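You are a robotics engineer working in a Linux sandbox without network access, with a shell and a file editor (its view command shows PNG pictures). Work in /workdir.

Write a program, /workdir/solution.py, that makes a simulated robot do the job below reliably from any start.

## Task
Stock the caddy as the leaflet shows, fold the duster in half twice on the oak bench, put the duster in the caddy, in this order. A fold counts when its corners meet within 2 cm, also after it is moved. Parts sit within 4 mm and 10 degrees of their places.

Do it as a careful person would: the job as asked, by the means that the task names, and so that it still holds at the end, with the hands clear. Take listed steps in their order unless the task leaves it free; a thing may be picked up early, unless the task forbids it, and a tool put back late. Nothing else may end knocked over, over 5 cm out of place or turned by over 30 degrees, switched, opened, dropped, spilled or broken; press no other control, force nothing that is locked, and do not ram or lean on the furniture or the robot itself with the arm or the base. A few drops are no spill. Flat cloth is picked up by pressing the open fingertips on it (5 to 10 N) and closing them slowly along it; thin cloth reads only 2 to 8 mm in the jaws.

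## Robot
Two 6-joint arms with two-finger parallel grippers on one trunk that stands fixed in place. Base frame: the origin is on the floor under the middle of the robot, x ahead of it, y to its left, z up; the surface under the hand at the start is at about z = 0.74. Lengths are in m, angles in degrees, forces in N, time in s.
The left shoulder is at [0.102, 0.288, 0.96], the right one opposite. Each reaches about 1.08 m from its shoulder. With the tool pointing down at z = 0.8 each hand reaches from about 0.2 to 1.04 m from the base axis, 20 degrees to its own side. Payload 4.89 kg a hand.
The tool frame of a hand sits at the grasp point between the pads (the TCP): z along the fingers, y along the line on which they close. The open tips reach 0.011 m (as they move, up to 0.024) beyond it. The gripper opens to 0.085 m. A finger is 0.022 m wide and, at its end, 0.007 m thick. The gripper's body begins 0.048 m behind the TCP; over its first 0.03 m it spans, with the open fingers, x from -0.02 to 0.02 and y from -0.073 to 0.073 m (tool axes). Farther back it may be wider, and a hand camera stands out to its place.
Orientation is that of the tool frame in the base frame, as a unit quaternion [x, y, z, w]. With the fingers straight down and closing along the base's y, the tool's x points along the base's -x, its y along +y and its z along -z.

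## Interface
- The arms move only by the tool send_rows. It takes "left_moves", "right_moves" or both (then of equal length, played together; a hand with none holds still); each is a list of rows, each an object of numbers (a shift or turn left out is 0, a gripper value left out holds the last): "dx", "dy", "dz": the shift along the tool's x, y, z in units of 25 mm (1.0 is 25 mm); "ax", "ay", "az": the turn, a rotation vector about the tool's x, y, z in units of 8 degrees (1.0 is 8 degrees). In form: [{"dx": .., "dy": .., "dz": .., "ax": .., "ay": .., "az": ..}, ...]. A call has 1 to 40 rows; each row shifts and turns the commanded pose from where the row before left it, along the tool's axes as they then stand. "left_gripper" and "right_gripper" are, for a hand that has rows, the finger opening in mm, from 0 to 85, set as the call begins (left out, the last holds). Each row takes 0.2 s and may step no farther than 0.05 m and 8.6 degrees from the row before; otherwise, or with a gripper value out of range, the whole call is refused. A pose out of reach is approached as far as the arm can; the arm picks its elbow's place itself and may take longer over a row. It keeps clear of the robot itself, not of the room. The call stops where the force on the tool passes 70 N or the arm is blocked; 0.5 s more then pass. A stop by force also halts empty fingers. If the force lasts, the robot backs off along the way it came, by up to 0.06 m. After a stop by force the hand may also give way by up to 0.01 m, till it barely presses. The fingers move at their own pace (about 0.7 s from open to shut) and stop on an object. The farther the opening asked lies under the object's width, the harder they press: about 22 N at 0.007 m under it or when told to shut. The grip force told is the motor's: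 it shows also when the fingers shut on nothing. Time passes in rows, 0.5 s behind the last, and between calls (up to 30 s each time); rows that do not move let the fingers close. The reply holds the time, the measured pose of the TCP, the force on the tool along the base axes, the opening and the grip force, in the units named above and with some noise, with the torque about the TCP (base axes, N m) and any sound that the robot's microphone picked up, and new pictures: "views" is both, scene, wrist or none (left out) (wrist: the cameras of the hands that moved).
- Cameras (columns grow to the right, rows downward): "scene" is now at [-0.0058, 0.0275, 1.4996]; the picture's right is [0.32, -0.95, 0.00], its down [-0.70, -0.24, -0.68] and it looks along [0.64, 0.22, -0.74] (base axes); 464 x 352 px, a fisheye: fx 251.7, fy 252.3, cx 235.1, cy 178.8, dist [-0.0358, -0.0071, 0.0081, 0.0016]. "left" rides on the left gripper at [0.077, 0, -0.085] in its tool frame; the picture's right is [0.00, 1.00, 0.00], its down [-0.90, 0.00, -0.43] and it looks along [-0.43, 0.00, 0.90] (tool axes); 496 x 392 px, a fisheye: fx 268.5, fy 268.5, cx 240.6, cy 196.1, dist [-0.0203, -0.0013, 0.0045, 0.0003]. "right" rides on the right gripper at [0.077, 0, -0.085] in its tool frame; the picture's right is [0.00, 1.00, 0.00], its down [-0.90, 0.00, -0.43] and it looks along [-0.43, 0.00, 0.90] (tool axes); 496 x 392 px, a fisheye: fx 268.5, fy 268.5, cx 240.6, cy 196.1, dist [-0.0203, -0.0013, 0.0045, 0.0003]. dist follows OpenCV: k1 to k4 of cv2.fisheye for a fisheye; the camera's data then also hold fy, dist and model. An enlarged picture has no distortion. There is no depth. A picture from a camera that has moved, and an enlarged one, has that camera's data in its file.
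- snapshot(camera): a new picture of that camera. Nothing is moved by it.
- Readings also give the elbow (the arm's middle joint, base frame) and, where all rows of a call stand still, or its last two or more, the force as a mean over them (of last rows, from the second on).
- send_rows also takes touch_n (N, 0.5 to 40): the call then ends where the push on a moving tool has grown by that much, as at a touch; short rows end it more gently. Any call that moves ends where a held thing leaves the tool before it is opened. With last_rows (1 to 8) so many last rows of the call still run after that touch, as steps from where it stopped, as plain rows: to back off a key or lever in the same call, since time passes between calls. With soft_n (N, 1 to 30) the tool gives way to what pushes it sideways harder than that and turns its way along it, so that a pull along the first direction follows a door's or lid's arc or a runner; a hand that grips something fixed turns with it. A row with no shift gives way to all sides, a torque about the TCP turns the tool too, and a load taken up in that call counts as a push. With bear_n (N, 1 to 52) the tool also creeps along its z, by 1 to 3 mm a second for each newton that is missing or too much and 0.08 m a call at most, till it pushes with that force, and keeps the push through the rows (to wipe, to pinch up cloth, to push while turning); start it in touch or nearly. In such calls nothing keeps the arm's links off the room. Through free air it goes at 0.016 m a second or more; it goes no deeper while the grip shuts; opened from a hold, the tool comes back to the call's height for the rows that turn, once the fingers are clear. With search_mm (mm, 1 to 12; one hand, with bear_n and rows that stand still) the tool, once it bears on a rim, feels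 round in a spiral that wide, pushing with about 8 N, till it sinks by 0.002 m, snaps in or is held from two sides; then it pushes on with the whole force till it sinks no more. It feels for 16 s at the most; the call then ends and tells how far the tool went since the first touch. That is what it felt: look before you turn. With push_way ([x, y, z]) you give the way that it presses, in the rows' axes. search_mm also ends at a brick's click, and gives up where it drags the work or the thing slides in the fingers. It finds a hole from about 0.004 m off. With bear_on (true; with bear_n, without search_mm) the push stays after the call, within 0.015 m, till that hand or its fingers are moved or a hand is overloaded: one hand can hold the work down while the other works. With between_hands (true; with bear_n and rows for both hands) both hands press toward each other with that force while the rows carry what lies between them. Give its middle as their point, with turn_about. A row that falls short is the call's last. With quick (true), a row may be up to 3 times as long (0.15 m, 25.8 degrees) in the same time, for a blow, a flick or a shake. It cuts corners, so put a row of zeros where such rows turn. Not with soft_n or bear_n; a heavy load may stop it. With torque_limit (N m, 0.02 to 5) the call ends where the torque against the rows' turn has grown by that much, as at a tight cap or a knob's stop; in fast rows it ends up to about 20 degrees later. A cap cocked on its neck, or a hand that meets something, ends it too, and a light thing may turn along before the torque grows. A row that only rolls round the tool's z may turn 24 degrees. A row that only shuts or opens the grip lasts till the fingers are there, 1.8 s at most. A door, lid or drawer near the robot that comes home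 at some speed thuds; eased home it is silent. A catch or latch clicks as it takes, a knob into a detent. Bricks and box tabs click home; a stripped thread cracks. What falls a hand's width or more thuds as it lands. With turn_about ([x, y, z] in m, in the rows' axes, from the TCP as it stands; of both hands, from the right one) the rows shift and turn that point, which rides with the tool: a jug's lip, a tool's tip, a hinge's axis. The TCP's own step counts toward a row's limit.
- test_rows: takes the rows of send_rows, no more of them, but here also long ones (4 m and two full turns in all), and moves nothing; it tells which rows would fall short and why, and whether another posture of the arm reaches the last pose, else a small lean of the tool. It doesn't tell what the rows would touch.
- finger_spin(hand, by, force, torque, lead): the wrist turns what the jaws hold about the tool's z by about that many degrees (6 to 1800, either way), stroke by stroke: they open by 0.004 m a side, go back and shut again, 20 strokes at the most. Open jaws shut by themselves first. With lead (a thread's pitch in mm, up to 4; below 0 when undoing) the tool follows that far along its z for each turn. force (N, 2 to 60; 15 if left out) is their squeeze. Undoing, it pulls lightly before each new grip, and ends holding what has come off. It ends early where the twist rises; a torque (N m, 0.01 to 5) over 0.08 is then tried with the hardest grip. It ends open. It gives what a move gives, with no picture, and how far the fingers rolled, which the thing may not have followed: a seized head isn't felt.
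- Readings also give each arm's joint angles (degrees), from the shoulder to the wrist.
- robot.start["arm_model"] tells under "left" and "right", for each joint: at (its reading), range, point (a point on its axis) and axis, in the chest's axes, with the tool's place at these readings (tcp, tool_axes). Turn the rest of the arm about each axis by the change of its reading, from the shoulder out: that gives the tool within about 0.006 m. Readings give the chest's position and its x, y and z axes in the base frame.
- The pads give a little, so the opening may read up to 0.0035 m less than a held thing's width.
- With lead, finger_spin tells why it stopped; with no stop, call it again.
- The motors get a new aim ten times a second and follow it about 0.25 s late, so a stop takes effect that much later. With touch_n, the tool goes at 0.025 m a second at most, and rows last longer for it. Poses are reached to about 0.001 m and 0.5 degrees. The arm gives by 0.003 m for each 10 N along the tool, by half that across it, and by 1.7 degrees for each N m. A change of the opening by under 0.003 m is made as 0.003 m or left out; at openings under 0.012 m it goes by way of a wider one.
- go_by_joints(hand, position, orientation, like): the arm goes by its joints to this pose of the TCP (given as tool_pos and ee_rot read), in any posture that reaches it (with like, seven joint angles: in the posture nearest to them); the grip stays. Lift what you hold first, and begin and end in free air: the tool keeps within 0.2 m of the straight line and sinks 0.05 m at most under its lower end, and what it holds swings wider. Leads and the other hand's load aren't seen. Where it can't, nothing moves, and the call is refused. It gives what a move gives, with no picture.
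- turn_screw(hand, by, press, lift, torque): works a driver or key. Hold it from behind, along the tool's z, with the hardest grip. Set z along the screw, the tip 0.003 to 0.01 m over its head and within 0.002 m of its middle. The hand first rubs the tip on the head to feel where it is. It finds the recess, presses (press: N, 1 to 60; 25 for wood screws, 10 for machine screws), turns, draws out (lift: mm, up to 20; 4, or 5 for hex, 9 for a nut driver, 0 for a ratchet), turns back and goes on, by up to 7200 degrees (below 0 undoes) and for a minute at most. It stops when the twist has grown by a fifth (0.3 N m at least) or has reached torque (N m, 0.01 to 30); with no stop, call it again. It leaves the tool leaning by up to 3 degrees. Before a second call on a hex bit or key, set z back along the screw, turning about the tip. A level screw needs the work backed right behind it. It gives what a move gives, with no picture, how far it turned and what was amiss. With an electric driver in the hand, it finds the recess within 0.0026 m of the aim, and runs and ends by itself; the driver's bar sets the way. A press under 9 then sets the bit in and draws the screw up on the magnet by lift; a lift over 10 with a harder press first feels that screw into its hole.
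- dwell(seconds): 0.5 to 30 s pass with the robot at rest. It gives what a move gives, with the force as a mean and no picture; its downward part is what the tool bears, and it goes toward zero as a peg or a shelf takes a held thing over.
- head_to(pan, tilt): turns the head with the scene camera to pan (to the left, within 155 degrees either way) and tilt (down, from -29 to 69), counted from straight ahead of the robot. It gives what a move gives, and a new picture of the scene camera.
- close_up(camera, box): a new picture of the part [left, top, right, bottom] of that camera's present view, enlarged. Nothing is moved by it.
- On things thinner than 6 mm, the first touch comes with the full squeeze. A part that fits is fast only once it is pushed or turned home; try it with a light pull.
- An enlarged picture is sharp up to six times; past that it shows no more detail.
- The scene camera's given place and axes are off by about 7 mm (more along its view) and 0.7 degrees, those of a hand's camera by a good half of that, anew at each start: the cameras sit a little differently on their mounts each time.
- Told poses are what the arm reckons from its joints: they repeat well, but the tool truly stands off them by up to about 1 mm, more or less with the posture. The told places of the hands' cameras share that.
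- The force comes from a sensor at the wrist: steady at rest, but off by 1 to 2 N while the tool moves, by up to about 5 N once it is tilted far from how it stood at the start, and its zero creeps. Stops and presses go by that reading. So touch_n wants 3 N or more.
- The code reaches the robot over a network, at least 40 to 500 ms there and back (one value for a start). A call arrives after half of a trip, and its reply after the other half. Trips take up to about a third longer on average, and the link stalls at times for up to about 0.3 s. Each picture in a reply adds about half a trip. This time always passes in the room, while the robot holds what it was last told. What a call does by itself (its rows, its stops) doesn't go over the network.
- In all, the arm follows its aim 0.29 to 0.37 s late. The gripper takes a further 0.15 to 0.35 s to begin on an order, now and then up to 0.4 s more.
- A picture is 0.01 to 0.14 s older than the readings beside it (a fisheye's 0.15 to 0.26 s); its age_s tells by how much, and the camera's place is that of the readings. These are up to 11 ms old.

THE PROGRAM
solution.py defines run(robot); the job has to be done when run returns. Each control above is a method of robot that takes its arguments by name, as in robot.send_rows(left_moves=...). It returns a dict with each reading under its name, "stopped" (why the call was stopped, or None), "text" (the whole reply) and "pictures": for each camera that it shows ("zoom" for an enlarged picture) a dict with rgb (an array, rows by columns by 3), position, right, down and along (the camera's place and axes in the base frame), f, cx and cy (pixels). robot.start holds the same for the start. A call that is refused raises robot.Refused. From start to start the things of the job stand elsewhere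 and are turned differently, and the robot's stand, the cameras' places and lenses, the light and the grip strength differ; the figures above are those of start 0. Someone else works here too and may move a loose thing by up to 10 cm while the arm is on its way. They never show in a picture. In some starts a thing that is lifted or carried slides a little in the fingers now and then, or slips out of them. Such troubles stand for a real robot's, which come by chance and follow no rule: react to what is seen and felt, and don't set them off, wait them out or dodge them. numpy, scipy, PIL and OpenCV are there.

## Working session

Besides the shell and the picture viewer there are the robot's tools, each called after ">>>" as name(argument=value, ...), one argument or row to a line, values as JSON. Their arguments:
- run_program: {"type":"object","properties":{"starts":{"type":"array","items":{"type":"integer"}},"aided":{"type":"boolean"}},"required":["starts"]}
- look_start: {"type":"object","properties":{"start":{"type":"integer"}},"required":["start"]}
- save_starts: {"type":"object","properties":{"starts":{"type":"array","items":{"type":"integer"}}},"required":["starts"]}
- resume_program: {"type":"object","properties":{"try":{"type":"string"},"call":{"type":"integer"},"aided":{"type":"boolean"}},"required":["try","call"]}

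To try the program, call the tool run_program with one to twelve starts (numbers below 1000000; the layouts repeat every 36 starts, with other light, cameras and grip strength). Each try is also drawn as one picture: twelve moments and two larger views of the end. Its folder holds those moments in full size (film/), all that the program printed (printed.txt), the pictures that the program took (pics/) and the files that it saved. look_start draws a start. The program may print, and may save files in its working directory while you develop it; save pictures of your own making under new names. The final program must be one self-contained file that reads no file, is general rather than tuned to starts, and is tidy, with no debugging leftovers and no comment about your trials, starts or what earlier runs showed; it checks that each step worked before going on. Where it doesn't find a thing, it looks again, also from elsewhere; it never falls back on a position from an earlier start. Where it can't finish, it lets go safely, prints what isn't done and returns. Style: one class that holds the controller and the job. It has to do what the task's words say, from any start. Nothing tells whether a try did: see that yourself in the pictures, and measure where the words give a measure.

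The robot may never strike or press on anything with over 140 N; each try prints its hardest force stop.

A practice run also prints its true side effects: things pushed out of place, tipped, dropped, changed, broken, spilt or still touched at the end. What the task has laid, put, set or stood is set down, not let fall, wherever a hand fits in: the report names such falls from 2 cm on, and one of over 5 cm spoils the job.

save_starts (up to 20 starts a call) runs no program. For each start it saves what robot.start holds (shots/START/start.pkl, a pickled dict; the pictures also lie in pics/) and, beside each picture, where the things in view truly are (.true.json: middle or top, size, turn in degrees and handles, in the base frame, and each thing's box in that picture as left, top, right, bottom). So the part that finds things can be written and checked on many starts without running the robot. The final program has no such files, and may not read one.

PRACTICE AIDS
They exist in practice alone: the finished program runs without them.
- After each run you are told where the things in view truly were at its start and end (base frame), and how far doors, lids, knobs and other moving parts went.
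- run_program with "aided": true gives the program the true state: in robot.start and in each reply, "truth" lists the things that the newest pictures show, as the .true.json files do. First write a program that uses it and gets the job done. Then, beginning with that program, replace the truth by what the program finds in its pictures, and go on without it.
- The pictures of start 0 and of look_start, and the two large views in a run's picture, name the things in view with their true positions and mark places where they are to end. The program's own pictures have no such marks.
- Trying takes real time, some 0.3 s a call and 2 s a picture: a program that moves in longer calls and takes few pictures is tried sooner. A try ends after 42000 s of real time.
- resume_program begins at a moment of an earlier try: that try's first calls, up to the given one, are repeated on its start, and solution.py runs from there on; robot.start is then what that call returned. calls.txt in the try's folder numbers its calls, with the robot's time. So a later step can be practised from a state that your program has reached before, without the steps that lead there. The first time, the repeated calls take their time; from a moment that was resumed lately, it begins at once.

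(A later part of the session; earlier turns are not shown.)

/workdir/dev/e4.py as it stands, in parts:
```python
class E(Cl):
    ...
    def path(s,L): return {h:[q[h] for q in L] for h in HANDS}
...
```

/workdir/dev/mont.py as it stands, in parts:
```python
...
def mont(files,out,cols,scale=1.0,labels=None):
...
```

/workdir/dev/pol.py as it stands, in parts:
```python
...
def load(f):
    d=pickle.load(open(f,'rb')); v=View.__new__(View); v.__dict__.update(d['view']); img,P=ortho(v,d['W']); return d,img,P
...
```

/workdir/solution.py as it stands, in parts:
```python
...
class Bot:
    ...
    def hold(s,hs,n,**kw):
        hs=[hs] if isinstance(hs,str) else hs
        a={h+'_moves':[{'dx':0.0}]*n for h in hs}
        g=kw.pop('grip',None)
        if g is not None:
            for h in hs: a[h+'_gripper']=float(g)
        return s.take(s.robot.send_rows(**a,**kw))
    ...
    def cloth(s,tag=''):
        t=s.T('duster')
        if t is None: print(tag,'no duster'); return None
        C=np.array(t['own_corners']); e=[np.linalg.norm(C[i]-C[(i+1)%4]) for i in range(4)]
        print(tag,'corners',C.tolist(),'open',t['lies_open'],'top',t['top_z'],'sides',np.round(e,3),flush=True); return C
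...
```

View /tmp/m.png

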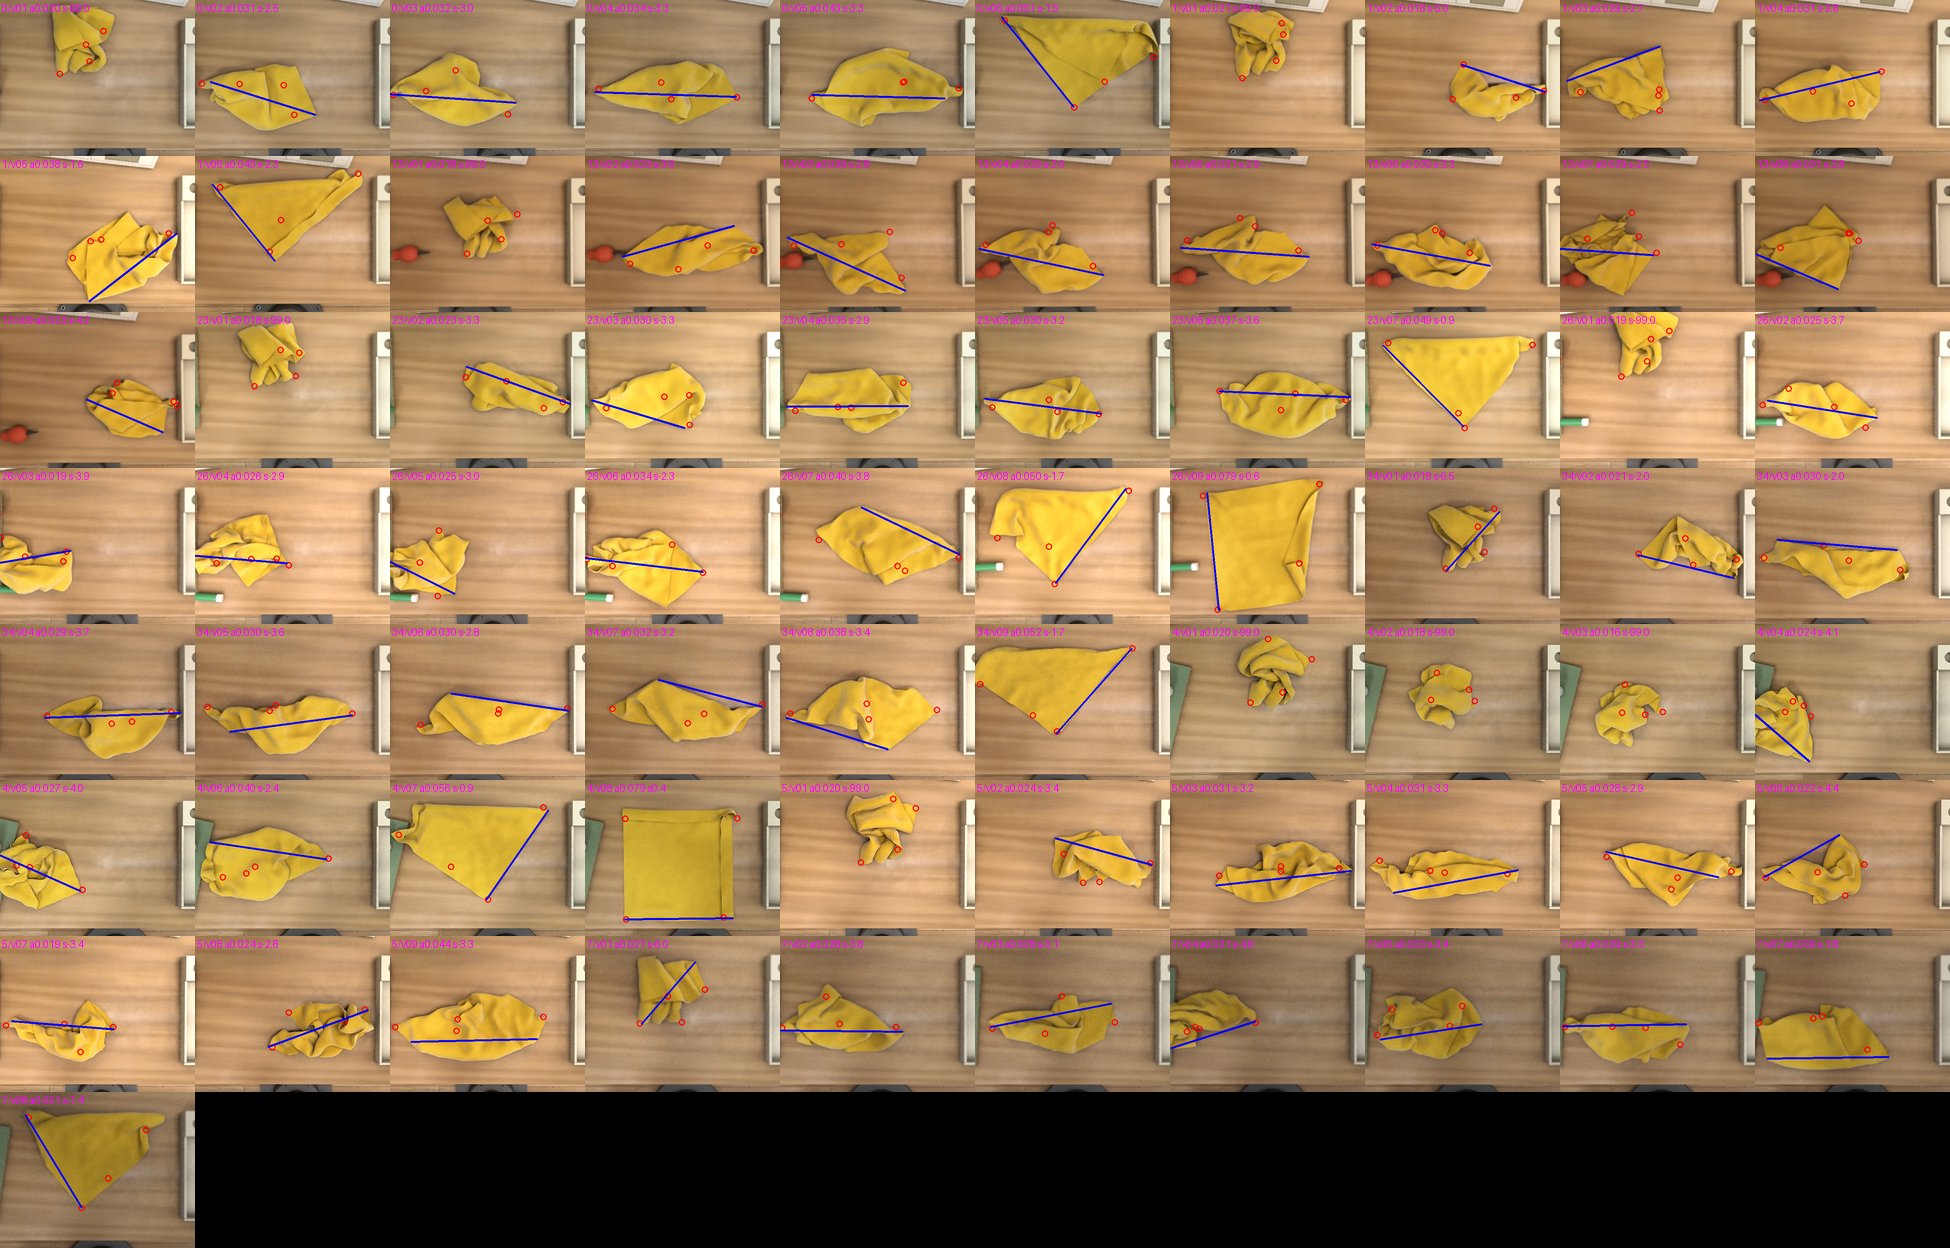

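```bash
mkdir -p /workdir/src; cd /workdir/src; cat > a_head.py <<'E'
"""Stock the caddy, fold the duster twice on the bench and lay it in the caddy's well.

A pose is [x, y, z, yaw, lean_x, lean_y]: the TCP in the base frame (m), the turn of the
downward tool about the vertical, and how far its wrist leans toward +x and +y (degrees).
"""
from types import SimpleNamespace

import cv2
import numpy as np
from scipy.ndimage import gaussian_filter1d, map_coordinates, maximum_filter1d
from scipy.optimize import least_squares
from scipy.spatial.transform import Rotation

HANDS = ("left", "right")
OTHER = {"left": "right", "right": "left"}
SIDE = {"left": 1, "right": -1}
BASE_AXIS = {"left": np.array([0.06, 0.42]), "right": np.array([0.06, -0.42])}
TOOL_DOWN = Rotation.from_quat([0, 1, 0, 0])
CAMERA_PLACE = np.array([0.077, 0.0, -0.085])
CAMERA_AXES = np.array([[0, 1, 0], [-0.903, 0, -0.4297], [-0.4297, 0, 0.903]]).T

BENCH_Z = 0.74
TIP = 0.0255            # from the TCP to the shut fingertips
TRAVEL_Z = 0.90         # the fingertips clear everything that stands on the bench
DUSTER = 0.315          # side of the duster
EMPTY = 0.0012          # jaws that read less than this hold nothing


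class Trouble(Exception):
    """A step that cannot be finished."""


def unit(v):
    return np.asarray(v, float) / (np.linalg.norm(v) + 1e-12)


def heading(v):
    return np.degrees(np.arctan2(v[1], v[0]))


def direction(angle):
    return np.array([np.cos(np.radians(angle)), np.sin(np.radians(angle))])


def wrap(angle, middle=0.0, span=360.0):
    return (angle - middle + span / 2) % span - span / 2 + middle


def at(xy, z):
    return np.array([xy[0], xy[1], z], float)


def pose(place, yaw=0.0, lean=(0.0, 0.0)):
    return np.array([*place, yaw, *lean], float)


def shifted(q, xy=(0.0, 0.0), dz=0.0):
    return q + [xy[0], xy[1], dz, 0, 0, 0]


def rotation(q):
    lean = Rotation.from_rotvec([-q[5], q[4], 0], degrees=True)
    return lean * Rotation.from_euler("z", q[3], degrees=True) * TOOL_DOWN


def project(view, points):
    """Pixels of base-frame points."""
    p = (np.asarray(points, float) - view.place) @ view.axes
    if view.dist is None:
        return p[..., :2] / p[..., 2:] * view.focus + view.centre
    r = np.hypot(p[..., 0], p[..., 1]) + 1e-12
    t = np.arctan2(r, p[..., 2])
    bent = t * np.polyval([*view.dist[::-1], 1], t * t)
    return p[..., :2] * (bent / r)[..., None] * view.focus + view.centre


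def plan_view(view, centre, half, z, grain=0.001):
    """The picture laid onto a level plane, and the xy of each of its pixels."""
    ahead, across = (np.arange(h - grain / 2, -h, -grain) for h in half)
    grid = np.stack(np.broadcast_arrays(centre[0] + ahead[:, None], centre[1] + across, z), -1)
    pixels = project(view, grid).astype(np.float32)
    return cv2.remap(view.rgb, pixels[..., 0], pixels[..., 1], cv2.INTER_LINEAR), grid[..., :2]


def hues(rgb, blur=1.0):
    """Log ratios red/green and green/blue, and the log brightness."""
    level = np.log(cv2.GaussianBlur(rgb.astype(np.float32), (0, 0), blur) + 8)
    return level[..., 0] - level[..., 1], level[..., 1] - level[..., 2], level.mean(-1)


def is_duster(rgb):
    red, yellow, _ = hues(rgb)
    return (yellow > 0.56) & (red > 0.03) & (red < 0.4)


def largest_outline(mask, grid, step=0.002):
    """Counter-clockwise outline of the largest patch, evenly spaced, and its area."""
    mask = cv2.morphologyEx(mask.astype(np.uint8), cv2.MORPH_CLOSE, np.ones((3, 3)))
    patches = cv2.findContours(mask, cv2.RETR_EXTERNAL, cv2.CHAIN_APPROX_NONE)[0]
    patch = max(patches, key=cv2.contourArea, default=())
    if len(patch) < 20:
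        return None, 0.0
    ring = grid[patch[:, 0, 1], patch[:, 0, 0]]
    area = np.sum(ring[:, 0] * np.roll(ring[:, 1], -1) - ring[:, 1] * np.roll(ring[:, 0], -1)) / 2
    ring = np.vstack([ring, ring[:1]])[::1 if area > 0 else -1]
    along = np.r_[0, np.cumsum(np.hypot(*np.diff(ring, axis=0).T))]
    stops = np.arange(0, along[-1], step)
    return np.c_[np.interp(stops, along, ring[:, 0]), np.interp(stops, along, ring[:, 1])], abs(area)


def fit_quad(outline):
    """Four straight edges through an outline; corners near-left, near-right, far-right, far-left."""
    turn = wrap(cv2.minAreaRect(np.float32(outline * 1000))[2], 0, 90)
    lines = []
    for normal in (direction(turn + a) for a in (180, 270, 0, 90)):
        tangent = np.array([-normal[1], normal[0]])
        u, v = outline @ tangent, outline @ normal
        edge = (np.abs(u - (u.max() + u.min()) / 2) < 0.38 * np.ptp(u)) & (v > (v.max() + v.min()) / 2)
        slope, offset = np.polyfit(u[edge], v[edge], 1)
        lines.append(np.r_[normal - slope * tangent, offset] / np.hypot(1, slope))
    lines = np.array(lines)
    corners = np.array([np.linalg.solve(lines[[i - 1, i], :2], lines[[i - 1, i], 2]) for i in range(4)])
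    return SimpleNamespace(
        corners=corners,
        edges=np.hypot(*(np.roll(corners, -1, 0) - corners).T),
        stray=np.abs((outline @ lines[:, :2].T - lines[:, 2]).max(1)).max(),
        gaps=np.array([np.hypot(*(outline - c).T).min() for c in corners]))


def outline_tips(outline):
    """Convex bends of an outline, each rated by how much it looks like a corner of the cloth."""
    ring = gaussian_filter1d(outline, 1, axis=0, mode="wrap")
    back, ahead = np.roll(ring, 12, 0) - ring, np.roll(ring, -12, 0) - ring
    bend = (heading(back.T) - heading(ahead.T)) % 360
    tips = []
    for i in np.nonzero((-bend == maximum_filter1d(-bend, 21, mode="wrap")) & (bend < 160))[0]:
        arms, waviness = [], 0.0
        for way in (-1, 1):
            arm = ring[(i + way * np.arange(3, 26)) % len(ring)]
            _, spread, axes = np.linalg.svd(arm - arm.mean(0))
            arms.append(axes[0] * np.sign(axes[0] @ (arm[-1] - arm[0])))
            waviness += spread[1] / np.sqrt(len(arm))
        angle = np.degrees(np.arccos(np.clip(arms[0] @ arms[1], -1, 1)))
        inward = unit(ring[(i + np.arange(-15, 16)) % len(ring)].mean(0) - ring[i])
        merit = -max(0, angle - 100) / 25 - max(0, 80 - angle) / 80 - min(waviness, 0.006) / 0.004
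        tips.append(SimpleNamespace(index=i, place=ring[i], inward=inward, bend=bend[i], merit=merit))
    return tips


def outside(polygon, point):
    """Distance of a point from a polygon, negative inside."""
    return -cv2.pointPolygonTest(np.float32(polygon * 1000), tuple(map(float, point * 1000)), True) / 1000

E
cat > c_motion.py <<'E'

class Job:
    """The controller of the two arms and their cameras, and the job that it does."""

    def __init__(self, robot):
        self.robot = robot
        self.state = robot.start
        self.lens = {hand: robot.start["pictures"][hand] for hand in HANDS}
        self.mount = {hand: np.zeros(6) for hand in HANDS}
        self.dice = np.random.default_rng(0)
        self.work = None
        self.caddy = None
        self.obstacles = []

    # ---------------------------------------------------------------- moving

    def call(self, control, **arguments):
        reply = getattr(self.robot, control)(**arguments)
        if "left_tool_pos" in reply:
            self.state = reply
        return reply

    def place(self, hand):
        return np.array(self.state[hand + "_tool_pos"], float)

    def turn(self, hand):
        return Rotation.from_quat(self.state[hand + "_ee_rot"])

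    def opening(self, hand):
        return self.state[hand + "_grip_width"]

    def pose(self, hand):
        """The hand's pose, with the yaw counted as far as the wrist has really turned."""
        up = self.turn(hand).apply([0, 0, -1])
        lean = unit(up[:2]) * np.degrees(np.arccos(np.clip(up[2], -1, 1)))
        upright = Rotation.from_rotvec([lean[1], -lean[0], 0], degrees=True) * self.turn(hand)
        joints = self.state[hand + "_joint angles"]
        yaw = wrap(heading(upright.apply([-1, 0, 0])), (joints[6] - joints[0]) * SIDE[hand])
        return pose(self.place(hand), yaw, lean)

    def raised(self, hand, z=TRAVEL_Z):
        return shifted(self.pose(hand), dz=max(0.0, z - self.place(hand)[2]))

    def easy_yaw(self, hand, place, yaw, span=180.0):
        """Of the equivalent yaws, the one nearest the middle of the wrist's range."""
        return wrap(yaw, heading(place[:2] - BASE_AXIS[hand]) - 9, span)

    def rows(self, legs, step, swing):
        """Rows that lead through legs, a list of {hand: pose}."""
        aim = {hand: self.pose(hand) for hand in legs[0]}
        rows = {hand: [] for hand in aim}
        for leg in legs:
            ways = {hand: leg[hand] - aim[hand] for hand in aim}
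            count = max(max(np.linalg.norm(way[:3]) / step, (abs(way[3]) + np.hypot(*way[4:])) / swing)
                        for way in ways.values())
            count = max(1, int(np.ceil(count - 1e-6)))
            for hand, way in ways.items():
                for _ in range(count):
                    back = rotation(aim[hand]).inv()
                    aim[hand] = aim[hand] + way / count
                    shift = back.apply(way[:3] / count) / 0.025
                    twist = (back * rotation(aim[hand])).as_rotvec(degrees=True) / 8
                    rows[hand].append(dict(zip(("dx", "dy", "dz", "ax", "ay", "az"), map(float, [*shift, *twist]))))
        return rows

    def follow(self, legs, step=0.045, grip=None, rest=0, **options):
        """Move the hands through legs; tells whether they got there."""
        rows = {hand: part + [{"dx": 0.0}] * rest for hand, part in self.rows(legs, step, 8.4).items()}
        for first in range(0, len(rows[next(iter(rows))]), 40):
            moves = {hand + "_moves": part[first:first + 40] for hand, part in rows.items()}
            if grip is not None:
                moves.update({hand + "_gripper": float(grip) for hand in rows})
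            if self.call("send_rows", **moves, **options)["stopped"]:
                return False
        return all(np.linalg.norm(self.place(hand) - q[:3]) < 0.006 for hand, q in legs[-1].items())

    def move(self, hand, *poses, **options):
        return self.follow([{hand: q} for q in poses], **options)

    def wait(self, hands, rows=2, **options):
        return self.follow([{hand: self.pose(hand) for hand in hands}], rest=rows - 1, **options)

    def reachable(self, legs):
        rows = self.rows(legs, 0.2, 45)
        try:
            reply = self.call("test_rows", **{hand + "_moves": part for hand, part in rows.items()})
        except self.robot.Refused:
            return False
        return "hand would fall short" not in reply["text"]

    def park(self, *hands, grip=None):
        """Take hands up and out to their own sides."""
        goal = {hand: pose(self.work + [-0.04, 0.33 * SIDE[hand], 0.27]) for hand in hands}
        goal = {hand: q for hand, q in goal.items() if np.abs(self.pose(hand) - q)[:3].max() > 0.02}
        if goal:
            self.follow([{hand: self.raised(hand) for hand in goal}, goal], grip=grip)

    # ---------------------------------------------------------------- seeing

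    def view(self, camera, picture):
        """A picture with its camera, put right by what is known of the camera's mount."""
        axes = Rotation.from_matrix(np.c_[picture["right"], picture["down"], picture["along"]])
        error = self.mount.get(camera, np.zeros(6))
        return SimpleNamespace(
            rgb=picture["rgb"], dist=picture.get("dist"),
            place=picture["position"] + axes.apply(error[:3]),
            axes=(axes * Rotation.from_rotvec(error[3:])).as_matrix(),
            focus=np.array([picture["f"], picture.get("fy", picture["f"])]),
            centre=np.array([picture["cx"], picture["cy"]]))

    def enlarge(self, hand, points):
        """An enlarged picture from a hand's camera that takes in the given points."""
        turn = self.turn(hand)
        right, down, along = (turn.as_matrix() @ CAMERA_AXES).T
        whole = self.view(hand, dict(self.lens[hand], position=self.place(hand) + turn.apply(CAMERA_PLACE),
                                     right=right, down=down, along=along))
        pixels = project(whole, points)
        size = np.array(whole.rgb.shape[1::-1])
        low = np.clip(pixels.min(0), 0, size - 40)
        high = np.clip(pixels.max(0), low + 40, size)
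        reply = self.call("close_up", camera=hand, box=[int(v) for v in (*low, *high)])
        return self.view(hand, reply["pictures"]["zoom"])

    def look_down(self, hand, centre, half, height):
        """Bring the hand's camera over a patch of the bench and take an enlarged picture of it."""
        self.move(hand, self.raised(hand), pose(at(centre, BENCH_Z + height) + [0.08, 0, 0], 0, (8.5, 0)), rest=1)
        rim = [at(centre, BENCH_Z) + [i * half[0], j * half[1], 0] for i in (-1, 0, 1) for j in (-1, 0, 1)]
        return self.enlarge(hand, rim)

    def nearer_hand(self, place):
        return min(HANDS, key=lambda hand: np.linalg.norm(place[:2] - BASE_AXIS[hand]))
E
cat > e_cloth.py <<'E'

    # ---------------------------------------------------------------- handling the duster

    def survey(self, centre=None, half=(0.23, 0.28), height=0.385, z=BENCH_Z + 0.001):
        """The duster's outline and area, seen from above."""
        centre = self.work[:2] + [0.03, 0] if centre is None else centre
        hand = self.nearer_hand(centre)
        self.park(OTHER[hand])
        view = self.look_down(hand, centre, half, height)
        picture, grid = plan_view(view, centre, half, z)
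        return largest_outline(is_duster(picture), grid)

    def room_to_pinch(self, spot, yaw):
        fingers = [spot + direction(yaw + 90) * reach for reach in (-0.03, 0, 0.03)]
        clear = all(outside(thing, finger) > 0.018 for thing in self.obstacles for finger in fingers)
        return clear and all(-0.175 < finger[0] - self.work[0] < 0.165 for finger in fingers)

    def approach(self, grips, height):
        """Legs that bring the hands down over grips, {hand: (spot, yaw)}."""
        legs = [{hand: self.raised(hand) for hand in grips}]
        if len(grips) == 2:
            middle = (grips["left"][0] + grips["right"][0]) / 2
            legs.append({hand: pose(at(spot + 0.3 * (spot - middle) + [0, 0.04 * SIDE[hand]], TRAVEL_Z + 0.04), yaw)
                         for hand, (spot, yaw) in grips.items()})
        return legs + [{hand: pose(at(spot, z), yaw) for hand, (spot, yaw) in grips.items()}
                       for z in (BENCH_Z + 0.11, height)]

    def pinch(self, grips, opening=50, force=7, come=True):
        """Press the open fingertips on the cloth and close them along it; gives the hands that hold."""
        touch = BENCH_Z + TIP - np.interp(opening, [45, 65], [0.001, 0.005])
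        if not self.follow(self.approach(grips, touch + 0.012)[0 if come else -1:], grip=opening):
            return []
        self.follow(self.approach(grips, touch)[-1:], step=0.004, bear_n=force, rest=1)
        if max(self.place(hand)[2] for hand in grips) > touch + 0.014:
            return []
        for width in (25, 0) if opening <= 50 else (50, 35, 20, 0):
            self.wait(grips, 3, grip=width, bear_n=force)
        self.follow([{hand: shifted(self.pose(hand), dz=0.012) for hand in grips}], rest=1)
        return [hand for hand in grips if EMPTY < self.opening(hand) < 0.02]

    def grab(self, grips, inward):
        """Pinch, and try again a little farther in with a hand that got nothing."""
        held = self.pinch(grips)
        for bite in (0.008, 0.016):
            again = {hand: (spot + inward[hand] * bite, yaw) for hand, (spot, yaw) in grips.items()
                     if hand not in held and np.linalg.norm(self.place(hand)[:2] - spot) < 0.02}
            if again:
                held += self.pinch(again, 65, come=False)
        loose = [hand for hand in grips if hand not in held]
        if loose:
            self.let_go(loose, np.zeros(2), 50)
        return held

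    def let_go(self, hands, away, opening=28):
        """Open, draw the fingers off the cloth and make sure that none of it came along."""
        for _ in range(3):
            self.wait(hands, grip=opening)
            low = {hand: self.pose(hand) for hand in hands}
            self.follow([{hand: shifted(q, away * reach, rise) for hand, q in low.items()}
                         for reach, rise in ((0.012, 0.006), (0.015, 0.04), (0.015, 0.1))], step=0.03)
            self.wait(hands, 3, grip=0)
            hands = [hand for hand in hands if self.opening(hand) > EMPTY]
            if not hands:
                return
            self.follow([{hand: shifted(low[hand], dz=0.02) for hand in hands}])
            opening = 70

    def abreast(self, x, z, span, yaws, y=0.0, slew=0.0):
        """Both hands side by side, about a point that is counted from the middle of the work place."""
        half = at(direction(90 + slew) * span / 2, 0)
        return {hand: pose(self.work + [x, y, z] + SIDE[hand] * half, yaws[hand] + slew) for hand in HANDS}

    def lifting(self, poses, x, height):
        """Legs that lift two grips and swing them side by side; also their span and their yaws there."""
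        line = (poses["left"] - poses["right"])[:2]
        middle = (poses["left"] + poses["right"])[:2] / 2 - self.work[:2]
        span, slew = np.linalg.norm(line), wrap(heading(line) - 90)
        yaws = {hand: poses[hand][3] - slew for hand in HANDS}
        legs = [self.abreast(middle[0] * (1 - t) + x * t, z, span, yaws, middle[1] * (1 - t), slew * (1 - t))
                for t, z in ((0, 0.12), (1 / 3, 0.2), (2 / 3, max(0.2, height - 0.06)), (1, height))]
        return legs, span, yaws

    def pair_grips(self, left, right):
        """Grips at two spots, with the jaws closing across the line between them."""
        line = heading(right - left)
        swing = wrap(-90 - line) / 2
        return {hand: (spot, self.easy_yaw(hand, spot, line + swing) - swing)
                for hand, spot in zip(HANDS, (left, right))}

    def trail_out(self, hand):
        """Let the duster hang from one hand and lay it out long across the bench."""
        self.park(OTHER[hand])
        yaw, side = self.pose(hand)[3], SIDE[hand]
        way = [(-0.07, 0.17, 0.47), (-0.07, 0.17, 0.41), (-0.06, 0.1, 0.36), (-0.03, -0.03, 0.2), (0, -0.155, 0.034)]
        self.move(hand, shifted(self.pose(hand), dz=0.15),
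                  *[pose(self.work + [x, y * side, z], yaw) for x, y, z in way])
        self.let_go([hand], np.array([0, -side]))

    def draw_over_edge(self, span, yaws, low, end):
        """Lower the hanging cloth in front of the bench and draw it over the edge, which smooths it."""
        high = self.place("left")[2] - BENCH_Z
        self.follow([self.abreast(-0.2, z, span, yaws) for z in (high, low)], step=0.035)
        way = [(-0.15, 0.055 + (low - 0.09) / 2), (-0.09, 0.045), (end, 0.031)]
        self.follow([self.abreast(x, z, span, yaws) for x, z in way], step=0.025)

    def hang_and_lay(self):
        """Let the duster hang from both hands, pull its upper edge taut and lay it down."""
        legs, span, yaws = self.lifting({hand: self.pose(hand) for hand in HANDS}, -0.135, 0.37)
        self.follow(legs, rest=1)
        if span < 0.32 and not self.follow([self.abreast(-0.135, 0.37, 0.33, yaws)], step=0.004, touch_n=3.5):
            span = np.linalg.norm(self.place("left") - self.place("right")) - 0.008
        else:
            span = max(span, 0.33)
        self.follow([self.abreast(-0.135, 0.37, span, yaws)], step=0.01)
        self.draw_over_edge(span, yaws, 0.14, 0.125)
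        self.let_go(HANDS, np.array([1, 0]))

    def ranked_pairs(self, outline, area, boldness):
        """Pairs of tips to hang the duster by, the most promising first."""
        tips, ranked = outline_tips(outline), []
        for i, one in enumerate(tips):
            for other in tips[:i]:
                line = one.place - other.place
                length = np.linalg.norm(line)
                if not 0.22 < length < 0.42:
                    continue
                off = np.abs((outline - one.place) @ [-line[1], line[0]]) / length
                bulge = min(off[other.index:one.index].max(), np.r_[off[:other.index], off[one.index:]].max())
                score = one.merit + other.merit
                if area < 0.042:
                    score = score / 2 + length / 0.03
                else:
                    score -= max(0, (0.305 if area > 0.07 else 0.28) - length) / 0.015
                    score -= max(0, length - 0.335) / 0.02 + min(bulge, 0.04) / 0.04
                    score -= 3 * (one.place[0] + other.place[0])
                ranked.append((score + boldness * self.dice.normal(), one, other))
        return [pair for _, *pair in sorted(ranked, key=lambda entry: -entry[0])]

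    def take_two(self, outline, area, boldness):
        """Pinch the best pair of tips that the hands can get at; None if there is none."""
        for pair in self.ranked_pairs(outline, area, boldness)[:8]:
            pair.sort(key=lambda tip: -tip.place[1])
            for left, right in (pair, pair[::-1]):
                if left.place[1] - right.place[1] < -0.06:
                    continue
                for bite in (0.027, 0.04):
                    grips = self.pair_grips(*(tip.place + tip.inward * bite for tip in (left, right)))
                    if all(self.room_to_pinch(*grip) for grip in grips.values()):
                        legs = self.approach(grips, BENCH_Z + TIP)
                        if self.reachable(legs + self.lifting(legs[-1], -0.135, 0.37)[0]):
                            return self.grab(grips, {"left": left.inward, "right": right.inward})
                        break
        return None

    def take_one(self, outline, boldness):
        """Pinch the sharpest tip that a hand can get at."""
        tips = outline_tips(outline)
        tips.sort(key=lambda tip: tip.bend / 40 - np.linalg.norm(tip.place - outline.mean(0)) / 0.03
                  + boldness * self.dice.normal())
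        first = self.nearer_hand(self.work)
        for bite in (0.027, 0.05):
            for tip in tips:
                spot = tip.place + tip.inward * bite
                for hand in (first, OTHER[first]):
                    grips = {hand: (spot, self.easy_yaw(hand, spot, heading(tip.inward)))}
                    if self.room_to_pinch(*grips[hand]):
                        self.park(OTHER[hand])
                        if self.reachable(self.approach(grips, BENCH_Z + TIP)):
                            return self.grab(grips, {hand: tip.inward})
        return []

    def spread_out(self, afresh):
        """Hang the duster up and lay it down until it lies open; gives its edges."""
        for attempt in range(16):
            outline, area = self.survey()
            if outline is None:
                raise Trouble("the duster is not to be seen")
            if area > 0.075:
                sheet = fit_quad(outline)
                if sheet.edges[0] > DUSTER - 0.008 and sheet.edges[2] > DUSTER - 0.017 and sheet.stray < 0.02:
                    return sheet
            boldness = 0.15 * max(0, attempt - 4)
            held = None if attempt % 8 == 0 and afresh or attempt == 8 else self.take_two(outline, area, boldness)
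            if held is None:
                held = self.take_one(outline, boldness)
            if len(held) == 2:
                self.hang_and_lay()
            elif held:
                self.trail_out(held[0])
        raise Trouble("the duster would not lie open")

    def first_fold(self, sheet):
        """Pinch the middles of the side hems, let the halves hang together and lay them down."""
        near_left, near_right, far_right, far_left = sheet.corners
        left = near_left + unit(far_left - near_left) * DUSTER / 2
        right = near_right + unit(far_right - near_right) * DUSTER / 2
        inset = unit(right - left) * 0.02
        if len(self.grab(self.pair_grips(left + inset, right - inset), dict.fromkeys(HANDS, np.zeros(2)))) < 2:
            self.let_go(HANDS, np.zeros(2), 50)
            return None
        poses = {hand: self.pose(hand) for hand in HANDS}
        legs, span, yaws = self.lifting(poses, -0.1, 0.21)
        self.follow([{hand: shifted(q, dz=0.17) for hand, q in poses.items()}, legs[-1]], step=0.025, rest=2)
        self.draw_over_edge(span, yaws, 0.09, 0.06)
        self.let_go(HANDS, np.array([1, 0]), 20)
        return fit_quad(self.survey(self.work[:2] + [-0.01, 0], (0.16, 0.21), 0.3, BENCH_Z + 0.003)[0])

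    def second_fold(self, strip):
        """Pinch the middle of the strip, let its halves hang together and lay them down toward the caddy."""
        hand = "right"
        near_left, near_right, far_right, far_left = strip.corners
        self.park(OTHER[hand])
        yaw = heading(near_left + far_left - near_right - far_right) - 90
        if not self.pinch({hand: (strip.corners.mean(0), yaw)}, force=9):
            self.let_go([hand], np.zeros(2), 50)
            return None
        self.move(hand, shifted(self.pose(hand), dz=0.16), pose(self.work + [-0.03, 0.1, 0.19]), step=0.025, rest=2)
        way = [(0.09, 0.16), (0.02, 0.125), (-0.11, 0.031)]
        self.move(hand, *[pose(self.work + [-0.03, y, z]) for y, z in way], step=0.02)
        self.let_go([hand], np.array([0, -1]), 24)
        return fit_quad(self.survey(self.work[:2] + [-0.03, -0.04], (0.13, 0.15), 0.22, BENCH_Z + 0.006)[0])

    def stow(self, packet):
        """Turn the packet's folded edge up between the pads and draw it over the rim into the well."""
        hand = "right"
        _, near, far, _ = packet.corners
        yaw = heading(far - near)
        inward = direction(yaw + 90)
        grips = {hand: ((near + far) / 2 + inward * 0.008, yaw)}
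        self.park(OTHER[hand])
        self.follow(self.approach(grips, BENCH_Z + TIP + 0.016), grip=42)
        self.follow(self.approach(grips, BENCH_Z + TIP)[-1:], step=0.004, bear_n=3, rest=1)
        for width in (32, 22, 12, 0):
            self.move(hand, shifted(self.pose(hand), inward * 0.005), step=0.0026, bear_n=3, grip=width,
                      rest=0 if width else 2)
        held = self.pose(hand)
        self.move(hand, shifted(held, inward * 0.01, 0.05), shifted(held, inward * 0.05, 0.17), step=0.02, rest=2)
        well, yaw = self.caddy.well, self.caddy.yaw
        way = [(0.16, 0.196), (0.09, 0.156), (0.02, 0.116), (-0.066, 0.066), (-0.066, 0.042)]
        self.move(hand, *[pose(at(well + direction(yaw + 90) * y, BENCH_Z + z), yaw) for y, z in way], step=0.02)
        self.let_go([hand], direction(yaw - 90) * 0.3, 26)
        return fit_quad(self.survey(well, (0.13, 0.15), 0.22, BENCH_Z + 0.012)[0])
E
cat > y_dbg.py <<'E'

import pickle, time, builtins, traceback
from PIL import Image
np.set_printoptions(precision=4,suppress=True,linewidth=200)
_log=open('log.txt','w')
def print(*a,**k): builtins.print(*a,file=_log,flush=True)
def box(c,size,yaw):
    return np.array([np.array(c[:2])+direction(yaw)*size[0]/2*i+direction(yaw+90)*size[1]/2*j for i,j in((1,1),(1,-1),(-1,-1),(-1,1))])
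class Dbg(Job):
    n=0; k=0; truth=None; tag='it'; t0=time.time()
    def call(s,control,**a):
        r=Job.call(s,control,**a); s.n+=1
        if r.get('truth') is not None: s.truth=r['truth']
        if r.get('stopped') and 'as much as was asked' not in r['stopped']: print('STOP c',s.n,r['stopped'][:110])
        if control=='test_rows': print('TEST',r['text'][:130].replace('\n',' '))
        return r
    def T(s,name,top=False):
        for t in (s.truth or []):
            if t['name']==name and ('top' in t)==top: return t
    def corners(s):
        t=s.T('duster'); return None if t is None else np.array(t['own_corners'])
    def follow(s,legs,**k):
        ok=Job.follow(s,legs,**k)
        if not ok and not k.get('touch_n') and not k.get('bear_n'): print('SHORT c',s.n,{h:np.round(s.place(h)-q[:3],3).tolist() for h,q in legs[-1].items()})
        return ok
    def look_down(s,*a):
        s.v=Job.look_down(s,*a); return s.v
    def survey(s,centre=None,half=(0.23,0.28),height=0.385,z=BENCH_Z+0.001):
        o,a=Job.survey(s,centre,half,height,z); s.k+=1; C=s.corners()
        s.c=s.work[:2]+[0.03,0] if centre is None else centre; s.half=half; s.img=plan_view(s.v,s.c,half,z)[0]
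        pickle.dump(dict(view=s.v,C=C,c=s.c,half=half,z=z,tag=s.tag,work=s.work),open(f'v{s.k:02d}_{s.tag}.pkl','wb')); s.name=f'o{s.k:02d}_{s.tag}.png'
        Image.fromarray(s.img).save(s.name)
        for p in (C if C is not None else []): s.mark(p,(255,0,0),5)
        msg=f"SURVEY {s.k} {s.tag} area {a:.4f} t {s.state['time_s']:.0f} real {time.time()-s.t0:.0f} c {s.n}"
        if o is not None and (a>0.07 or s.tag!='it'):
            q=fit_quad(o); msg+=f" edges {np.round(q.edges*1000).astype(int)} stray {q.stray*1000:.0f} gaps {np.round(q.gaps*1000).astype(int)}"
            if C is not None:
                D=np.linalg.norm(C[:,None]-C,axis=2); msg+=f" D {np.round(np.sort(D[np.triu_indices(4,1)])*1000).astype(int)} z {np.round((C[:,2]-0.74)*1000).astype(int)}"
        print(msg); return o,a
    def mark(s,p,col,r):
        cv2.circle(s.img,(int((s.half[1]-p[1]+s.c[1])*1000),int((s.half[0]-p[0]+s.c[0])*1000)),r,col,1); Image.fromarray(s.img).save(s.name)
    def pinch(s,grips,*a,**k):
        for h in grips: s.mark(grips[h][0],(0,0,255),8)
        r=Job.pinch(s,grips,*a,**k); print('PINCH c',s.n,{h:(s.opening(h),int(grips[h][1])) for h in grips},r); return r
    def draw_over_edge(s,span,*a):
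        print('SPAN',round(span,3)); Job.draw_over_edge(s,span,*a)
    def first_fold(s,*a): s.tag='fold1'; return Job.first_fold(s,*a)
    def second_fold(s,*a): s.tag='fold2'; return Job.second_fold(s,*a)
    def stow(s,*a): s.tag='well'; return Job.stow(s,*a)
    def spread_out(s,*a): s.tag='it'; return Job.spread_out(s,*a)
    def from_truth(s):
        s.truth=s.robot.start['truth']; c=s.T('caddy'); b=s.T('cleaning job board'); c0=np.array(c['centre'])
        s.work=at(c0[:2]+[-0.02,0.325],BENCH_Z); s.caddy=SimpleNamespace(well=c0[:2]+[-0.027,0],yaw=0.)
        s.obstacles=[box(c0,(0.264,0.212),0),box(b['centre'],(0.25,0.15),b['yaw_deg']+90)]
E
cat > z1.py <<'E'
def run(robot):
    s=Dbg(robot); s.from_truth(); s.wait(HANDS,1,grip=0)
    try:
        x=s.first_fold(s.spread_out(True))
        if x: x=s.second_fold(x)
        if x: s.stow(x)
    except Trouble as e: print('TROUBLE',e)
E
cat > ../dev/mk2.sh <<'E'
#!/bin/bash
cd /workdir/src; cat a_head.py $(ls b_*.py 2>/dev/null) c_motion.py $(ls d_*.py 2>/dev/null) e_cloth.py $(ls f_*.py 2>/dev/null) "$@" > ../solution.py; python3 -m py_compile ../solution.py
E
cd ..; python3 -c "
import json;print([t for t in json.load(open('shots/4/pics/000_scene.true.json'))['things'] if 'board' in t['name'] or 'puffer' in t['name']])"
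```

```text
[{'name': 'air puffer', 'centre': [0.513, 0.48, 0.795], 'size': [0.042, 0.04, 0.092], 'yaw': -8.0, 'tilt': 0, 'foot_top_z': [0.749, 0.841], 'box': [150, 149, 161, 169]}, {'name': 'cleaning job board', 'centre': [0.623, 0.431, 0.744], 'size': [0.15, 0.25, 0.009], 'yaw': -103.0, 'tilt': 0, 'foot_top_z': [0.74, 0.749], 'box': [146, 125, 209, 176]}]
```

```bash
cd /workdir; sed -i "s/b\['yaw_deg'\]/b['yaw']/" src/y_dbg.py; sed -i 's/heading(place\[:2\] - BASE_AXIS\[hand\]) - 9, span)/heading(place[:2] - BASE_AXIS[hand]) + 12 * SIDE[hand], span)/' src/c_motion.py; bash dev/mk2.sh y_dbg.py z1.py; python3 dev/mock.py 0 1; cut -c1-200 /tmp/mock/log.txt
cat > /tmp/t.py <<'E'
import sys,pickle,os,glob
os.chdir('/tmp/mock'); sys.path.insert(0,'/workdir'); import solution as S, numpy as np, cv2
sys.path.insert(0,'/workdir/dev'); from mont import mont
ims=[]
for f in sorted(glob.glob('/workdir/runs/021_start*/v01*.pkl')+glob.glob('/workdir/runs/010_start22/v01*.pkl')):
    d=pickle.load(open(f,'rb')); v=d['view']; v=S.SimpleNamespace(rgb=v['rgb'],place=v['pos'],axes=v['R'],focus=v['f'],centre=v['c'],dist=v['dist']); c=d['W'][:2]+[0.1,0]
    img,g=S.plan_view(v,c,(0.13,0.15),0.741); o,a=S.largest_outline(S.is_duster(img),g); t=S.outline_tips(o)
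    t.sort(key=lambda tip: tip.bend / 40 - np.linalg.norm(tip.place - o.mean(0)) / 0.03)
    pix=lambda p:(int((0.15-p[1]+c[1])*1000),int((0.13-p[0]+c[0])*1000))
    for p in d['C']: cv2.circle(img,pix(p),7,(255,0,0),1)
    for k,x in enumerate(t[:3]): cv2.putText(img,str(k),pix(x.place),0,0.5,(0,0,255),2)
    ims.append(img)
mont(ims,'/tmp/m.png',7,0.8)
E
python3 /tmp/t.py
```

```text
SURVEY 1 it area 0.0927 t 6 real 0 c 4 edges [309 302 306 302] stray 1 gaps [1 1 1 1] D [306 306 306 306 433 433] z [1 1 1 1]
PINCH c 9 {'left': (0.0024, -89), 'right': (0.0024, 90)} ['left', 'right']
SPAN 0.267
SURVEY 2 fold1 area 0.0908 t 49 real 0 c 27 edges [306 298 303 298] stray 1 gaps [1 1 0 0] D [306 306 306 306 433 433] z [1 1 1 1]
PINCH c 33 {'right': (0.0024, 0)} ['right']
SURVEY 3 fold2 area 0.0607 t 90 real 0 c 50 edges [245 238 268 239] stray 6 gaps [4 0 0 7] D [306 306 306 306 433 433] z [1 1 1 1]
SURVEY 4 well area 0.0000 t 130 real 0 c 73Traceback (most recent call last):
  File "/workdir/dev/mock.py", line 50, in <module>
    r=Mock(n); m.run(r); print('ok',n,'calls',r.calls,'sim',round(r.st['time_s']))
               ~~~~~^^^
  File "/workdir/solution.py", line 586, in run
    if x: s.stow(x)
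          ~~~~~~^^^
  File "/workdir/solution.py", line 575, in stow
    def stow(s,*a): s.tag='well'; return Job.stow(s,*a)
                                         ~~~~~~~~^^^^^^
  File "/workdir/solution.py", line 526, in stow
    return fit_quad(self.survey(well, (0.13, 0.15), 0.22, BENCH_Z + 0.012)[0])
  File "/workdir/solution.py", line 113, in fit_quad
    turn = wrap(cv2.minAreaRect(np.float32(outline * 1000))[2], 0, 90)
                                           ~~~~~~~~^~~~~~
TypeError: unsupported operand type(s) for *: 'NoneType' and 'int'
```

View /tmp/m.png

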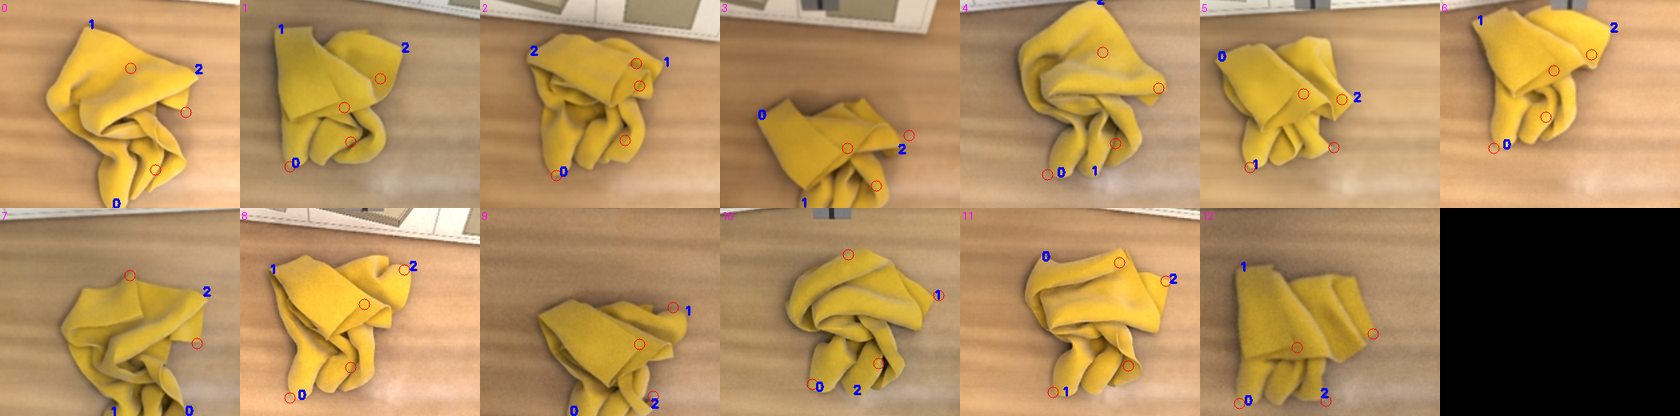

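```bash
cd /workdir; python3 - <<'E'
import re
p='src/e_cloth.py'; s=open(p).read()
s=s.replace("""                  + boldness * self.dice.normal())
        first""","""                  + tip.place[0] / 0.06 + boldness * self.dice.normal())
        first""")
s=s.replace("for attempt in range(16):","for attempt in range(9):").replace(" or attempt == 8 else"," else")
s=s.replace("return fit_quad(self.survey(well, (0.13, 0.15), 0.22, BENCH_Z + 0.012)[0])","return self.survey(well, (0.13, 0.15), 0.22, BENCH_Z + 0.012)")
open(p,'w').write(s)
E
bash dev/mk2.sh y_dbg.py z1.py; python3 dev/mock.py 0 1
```

```text
ok 0 calls 73 sim 130
ok 1 calls 71 sim 123
```

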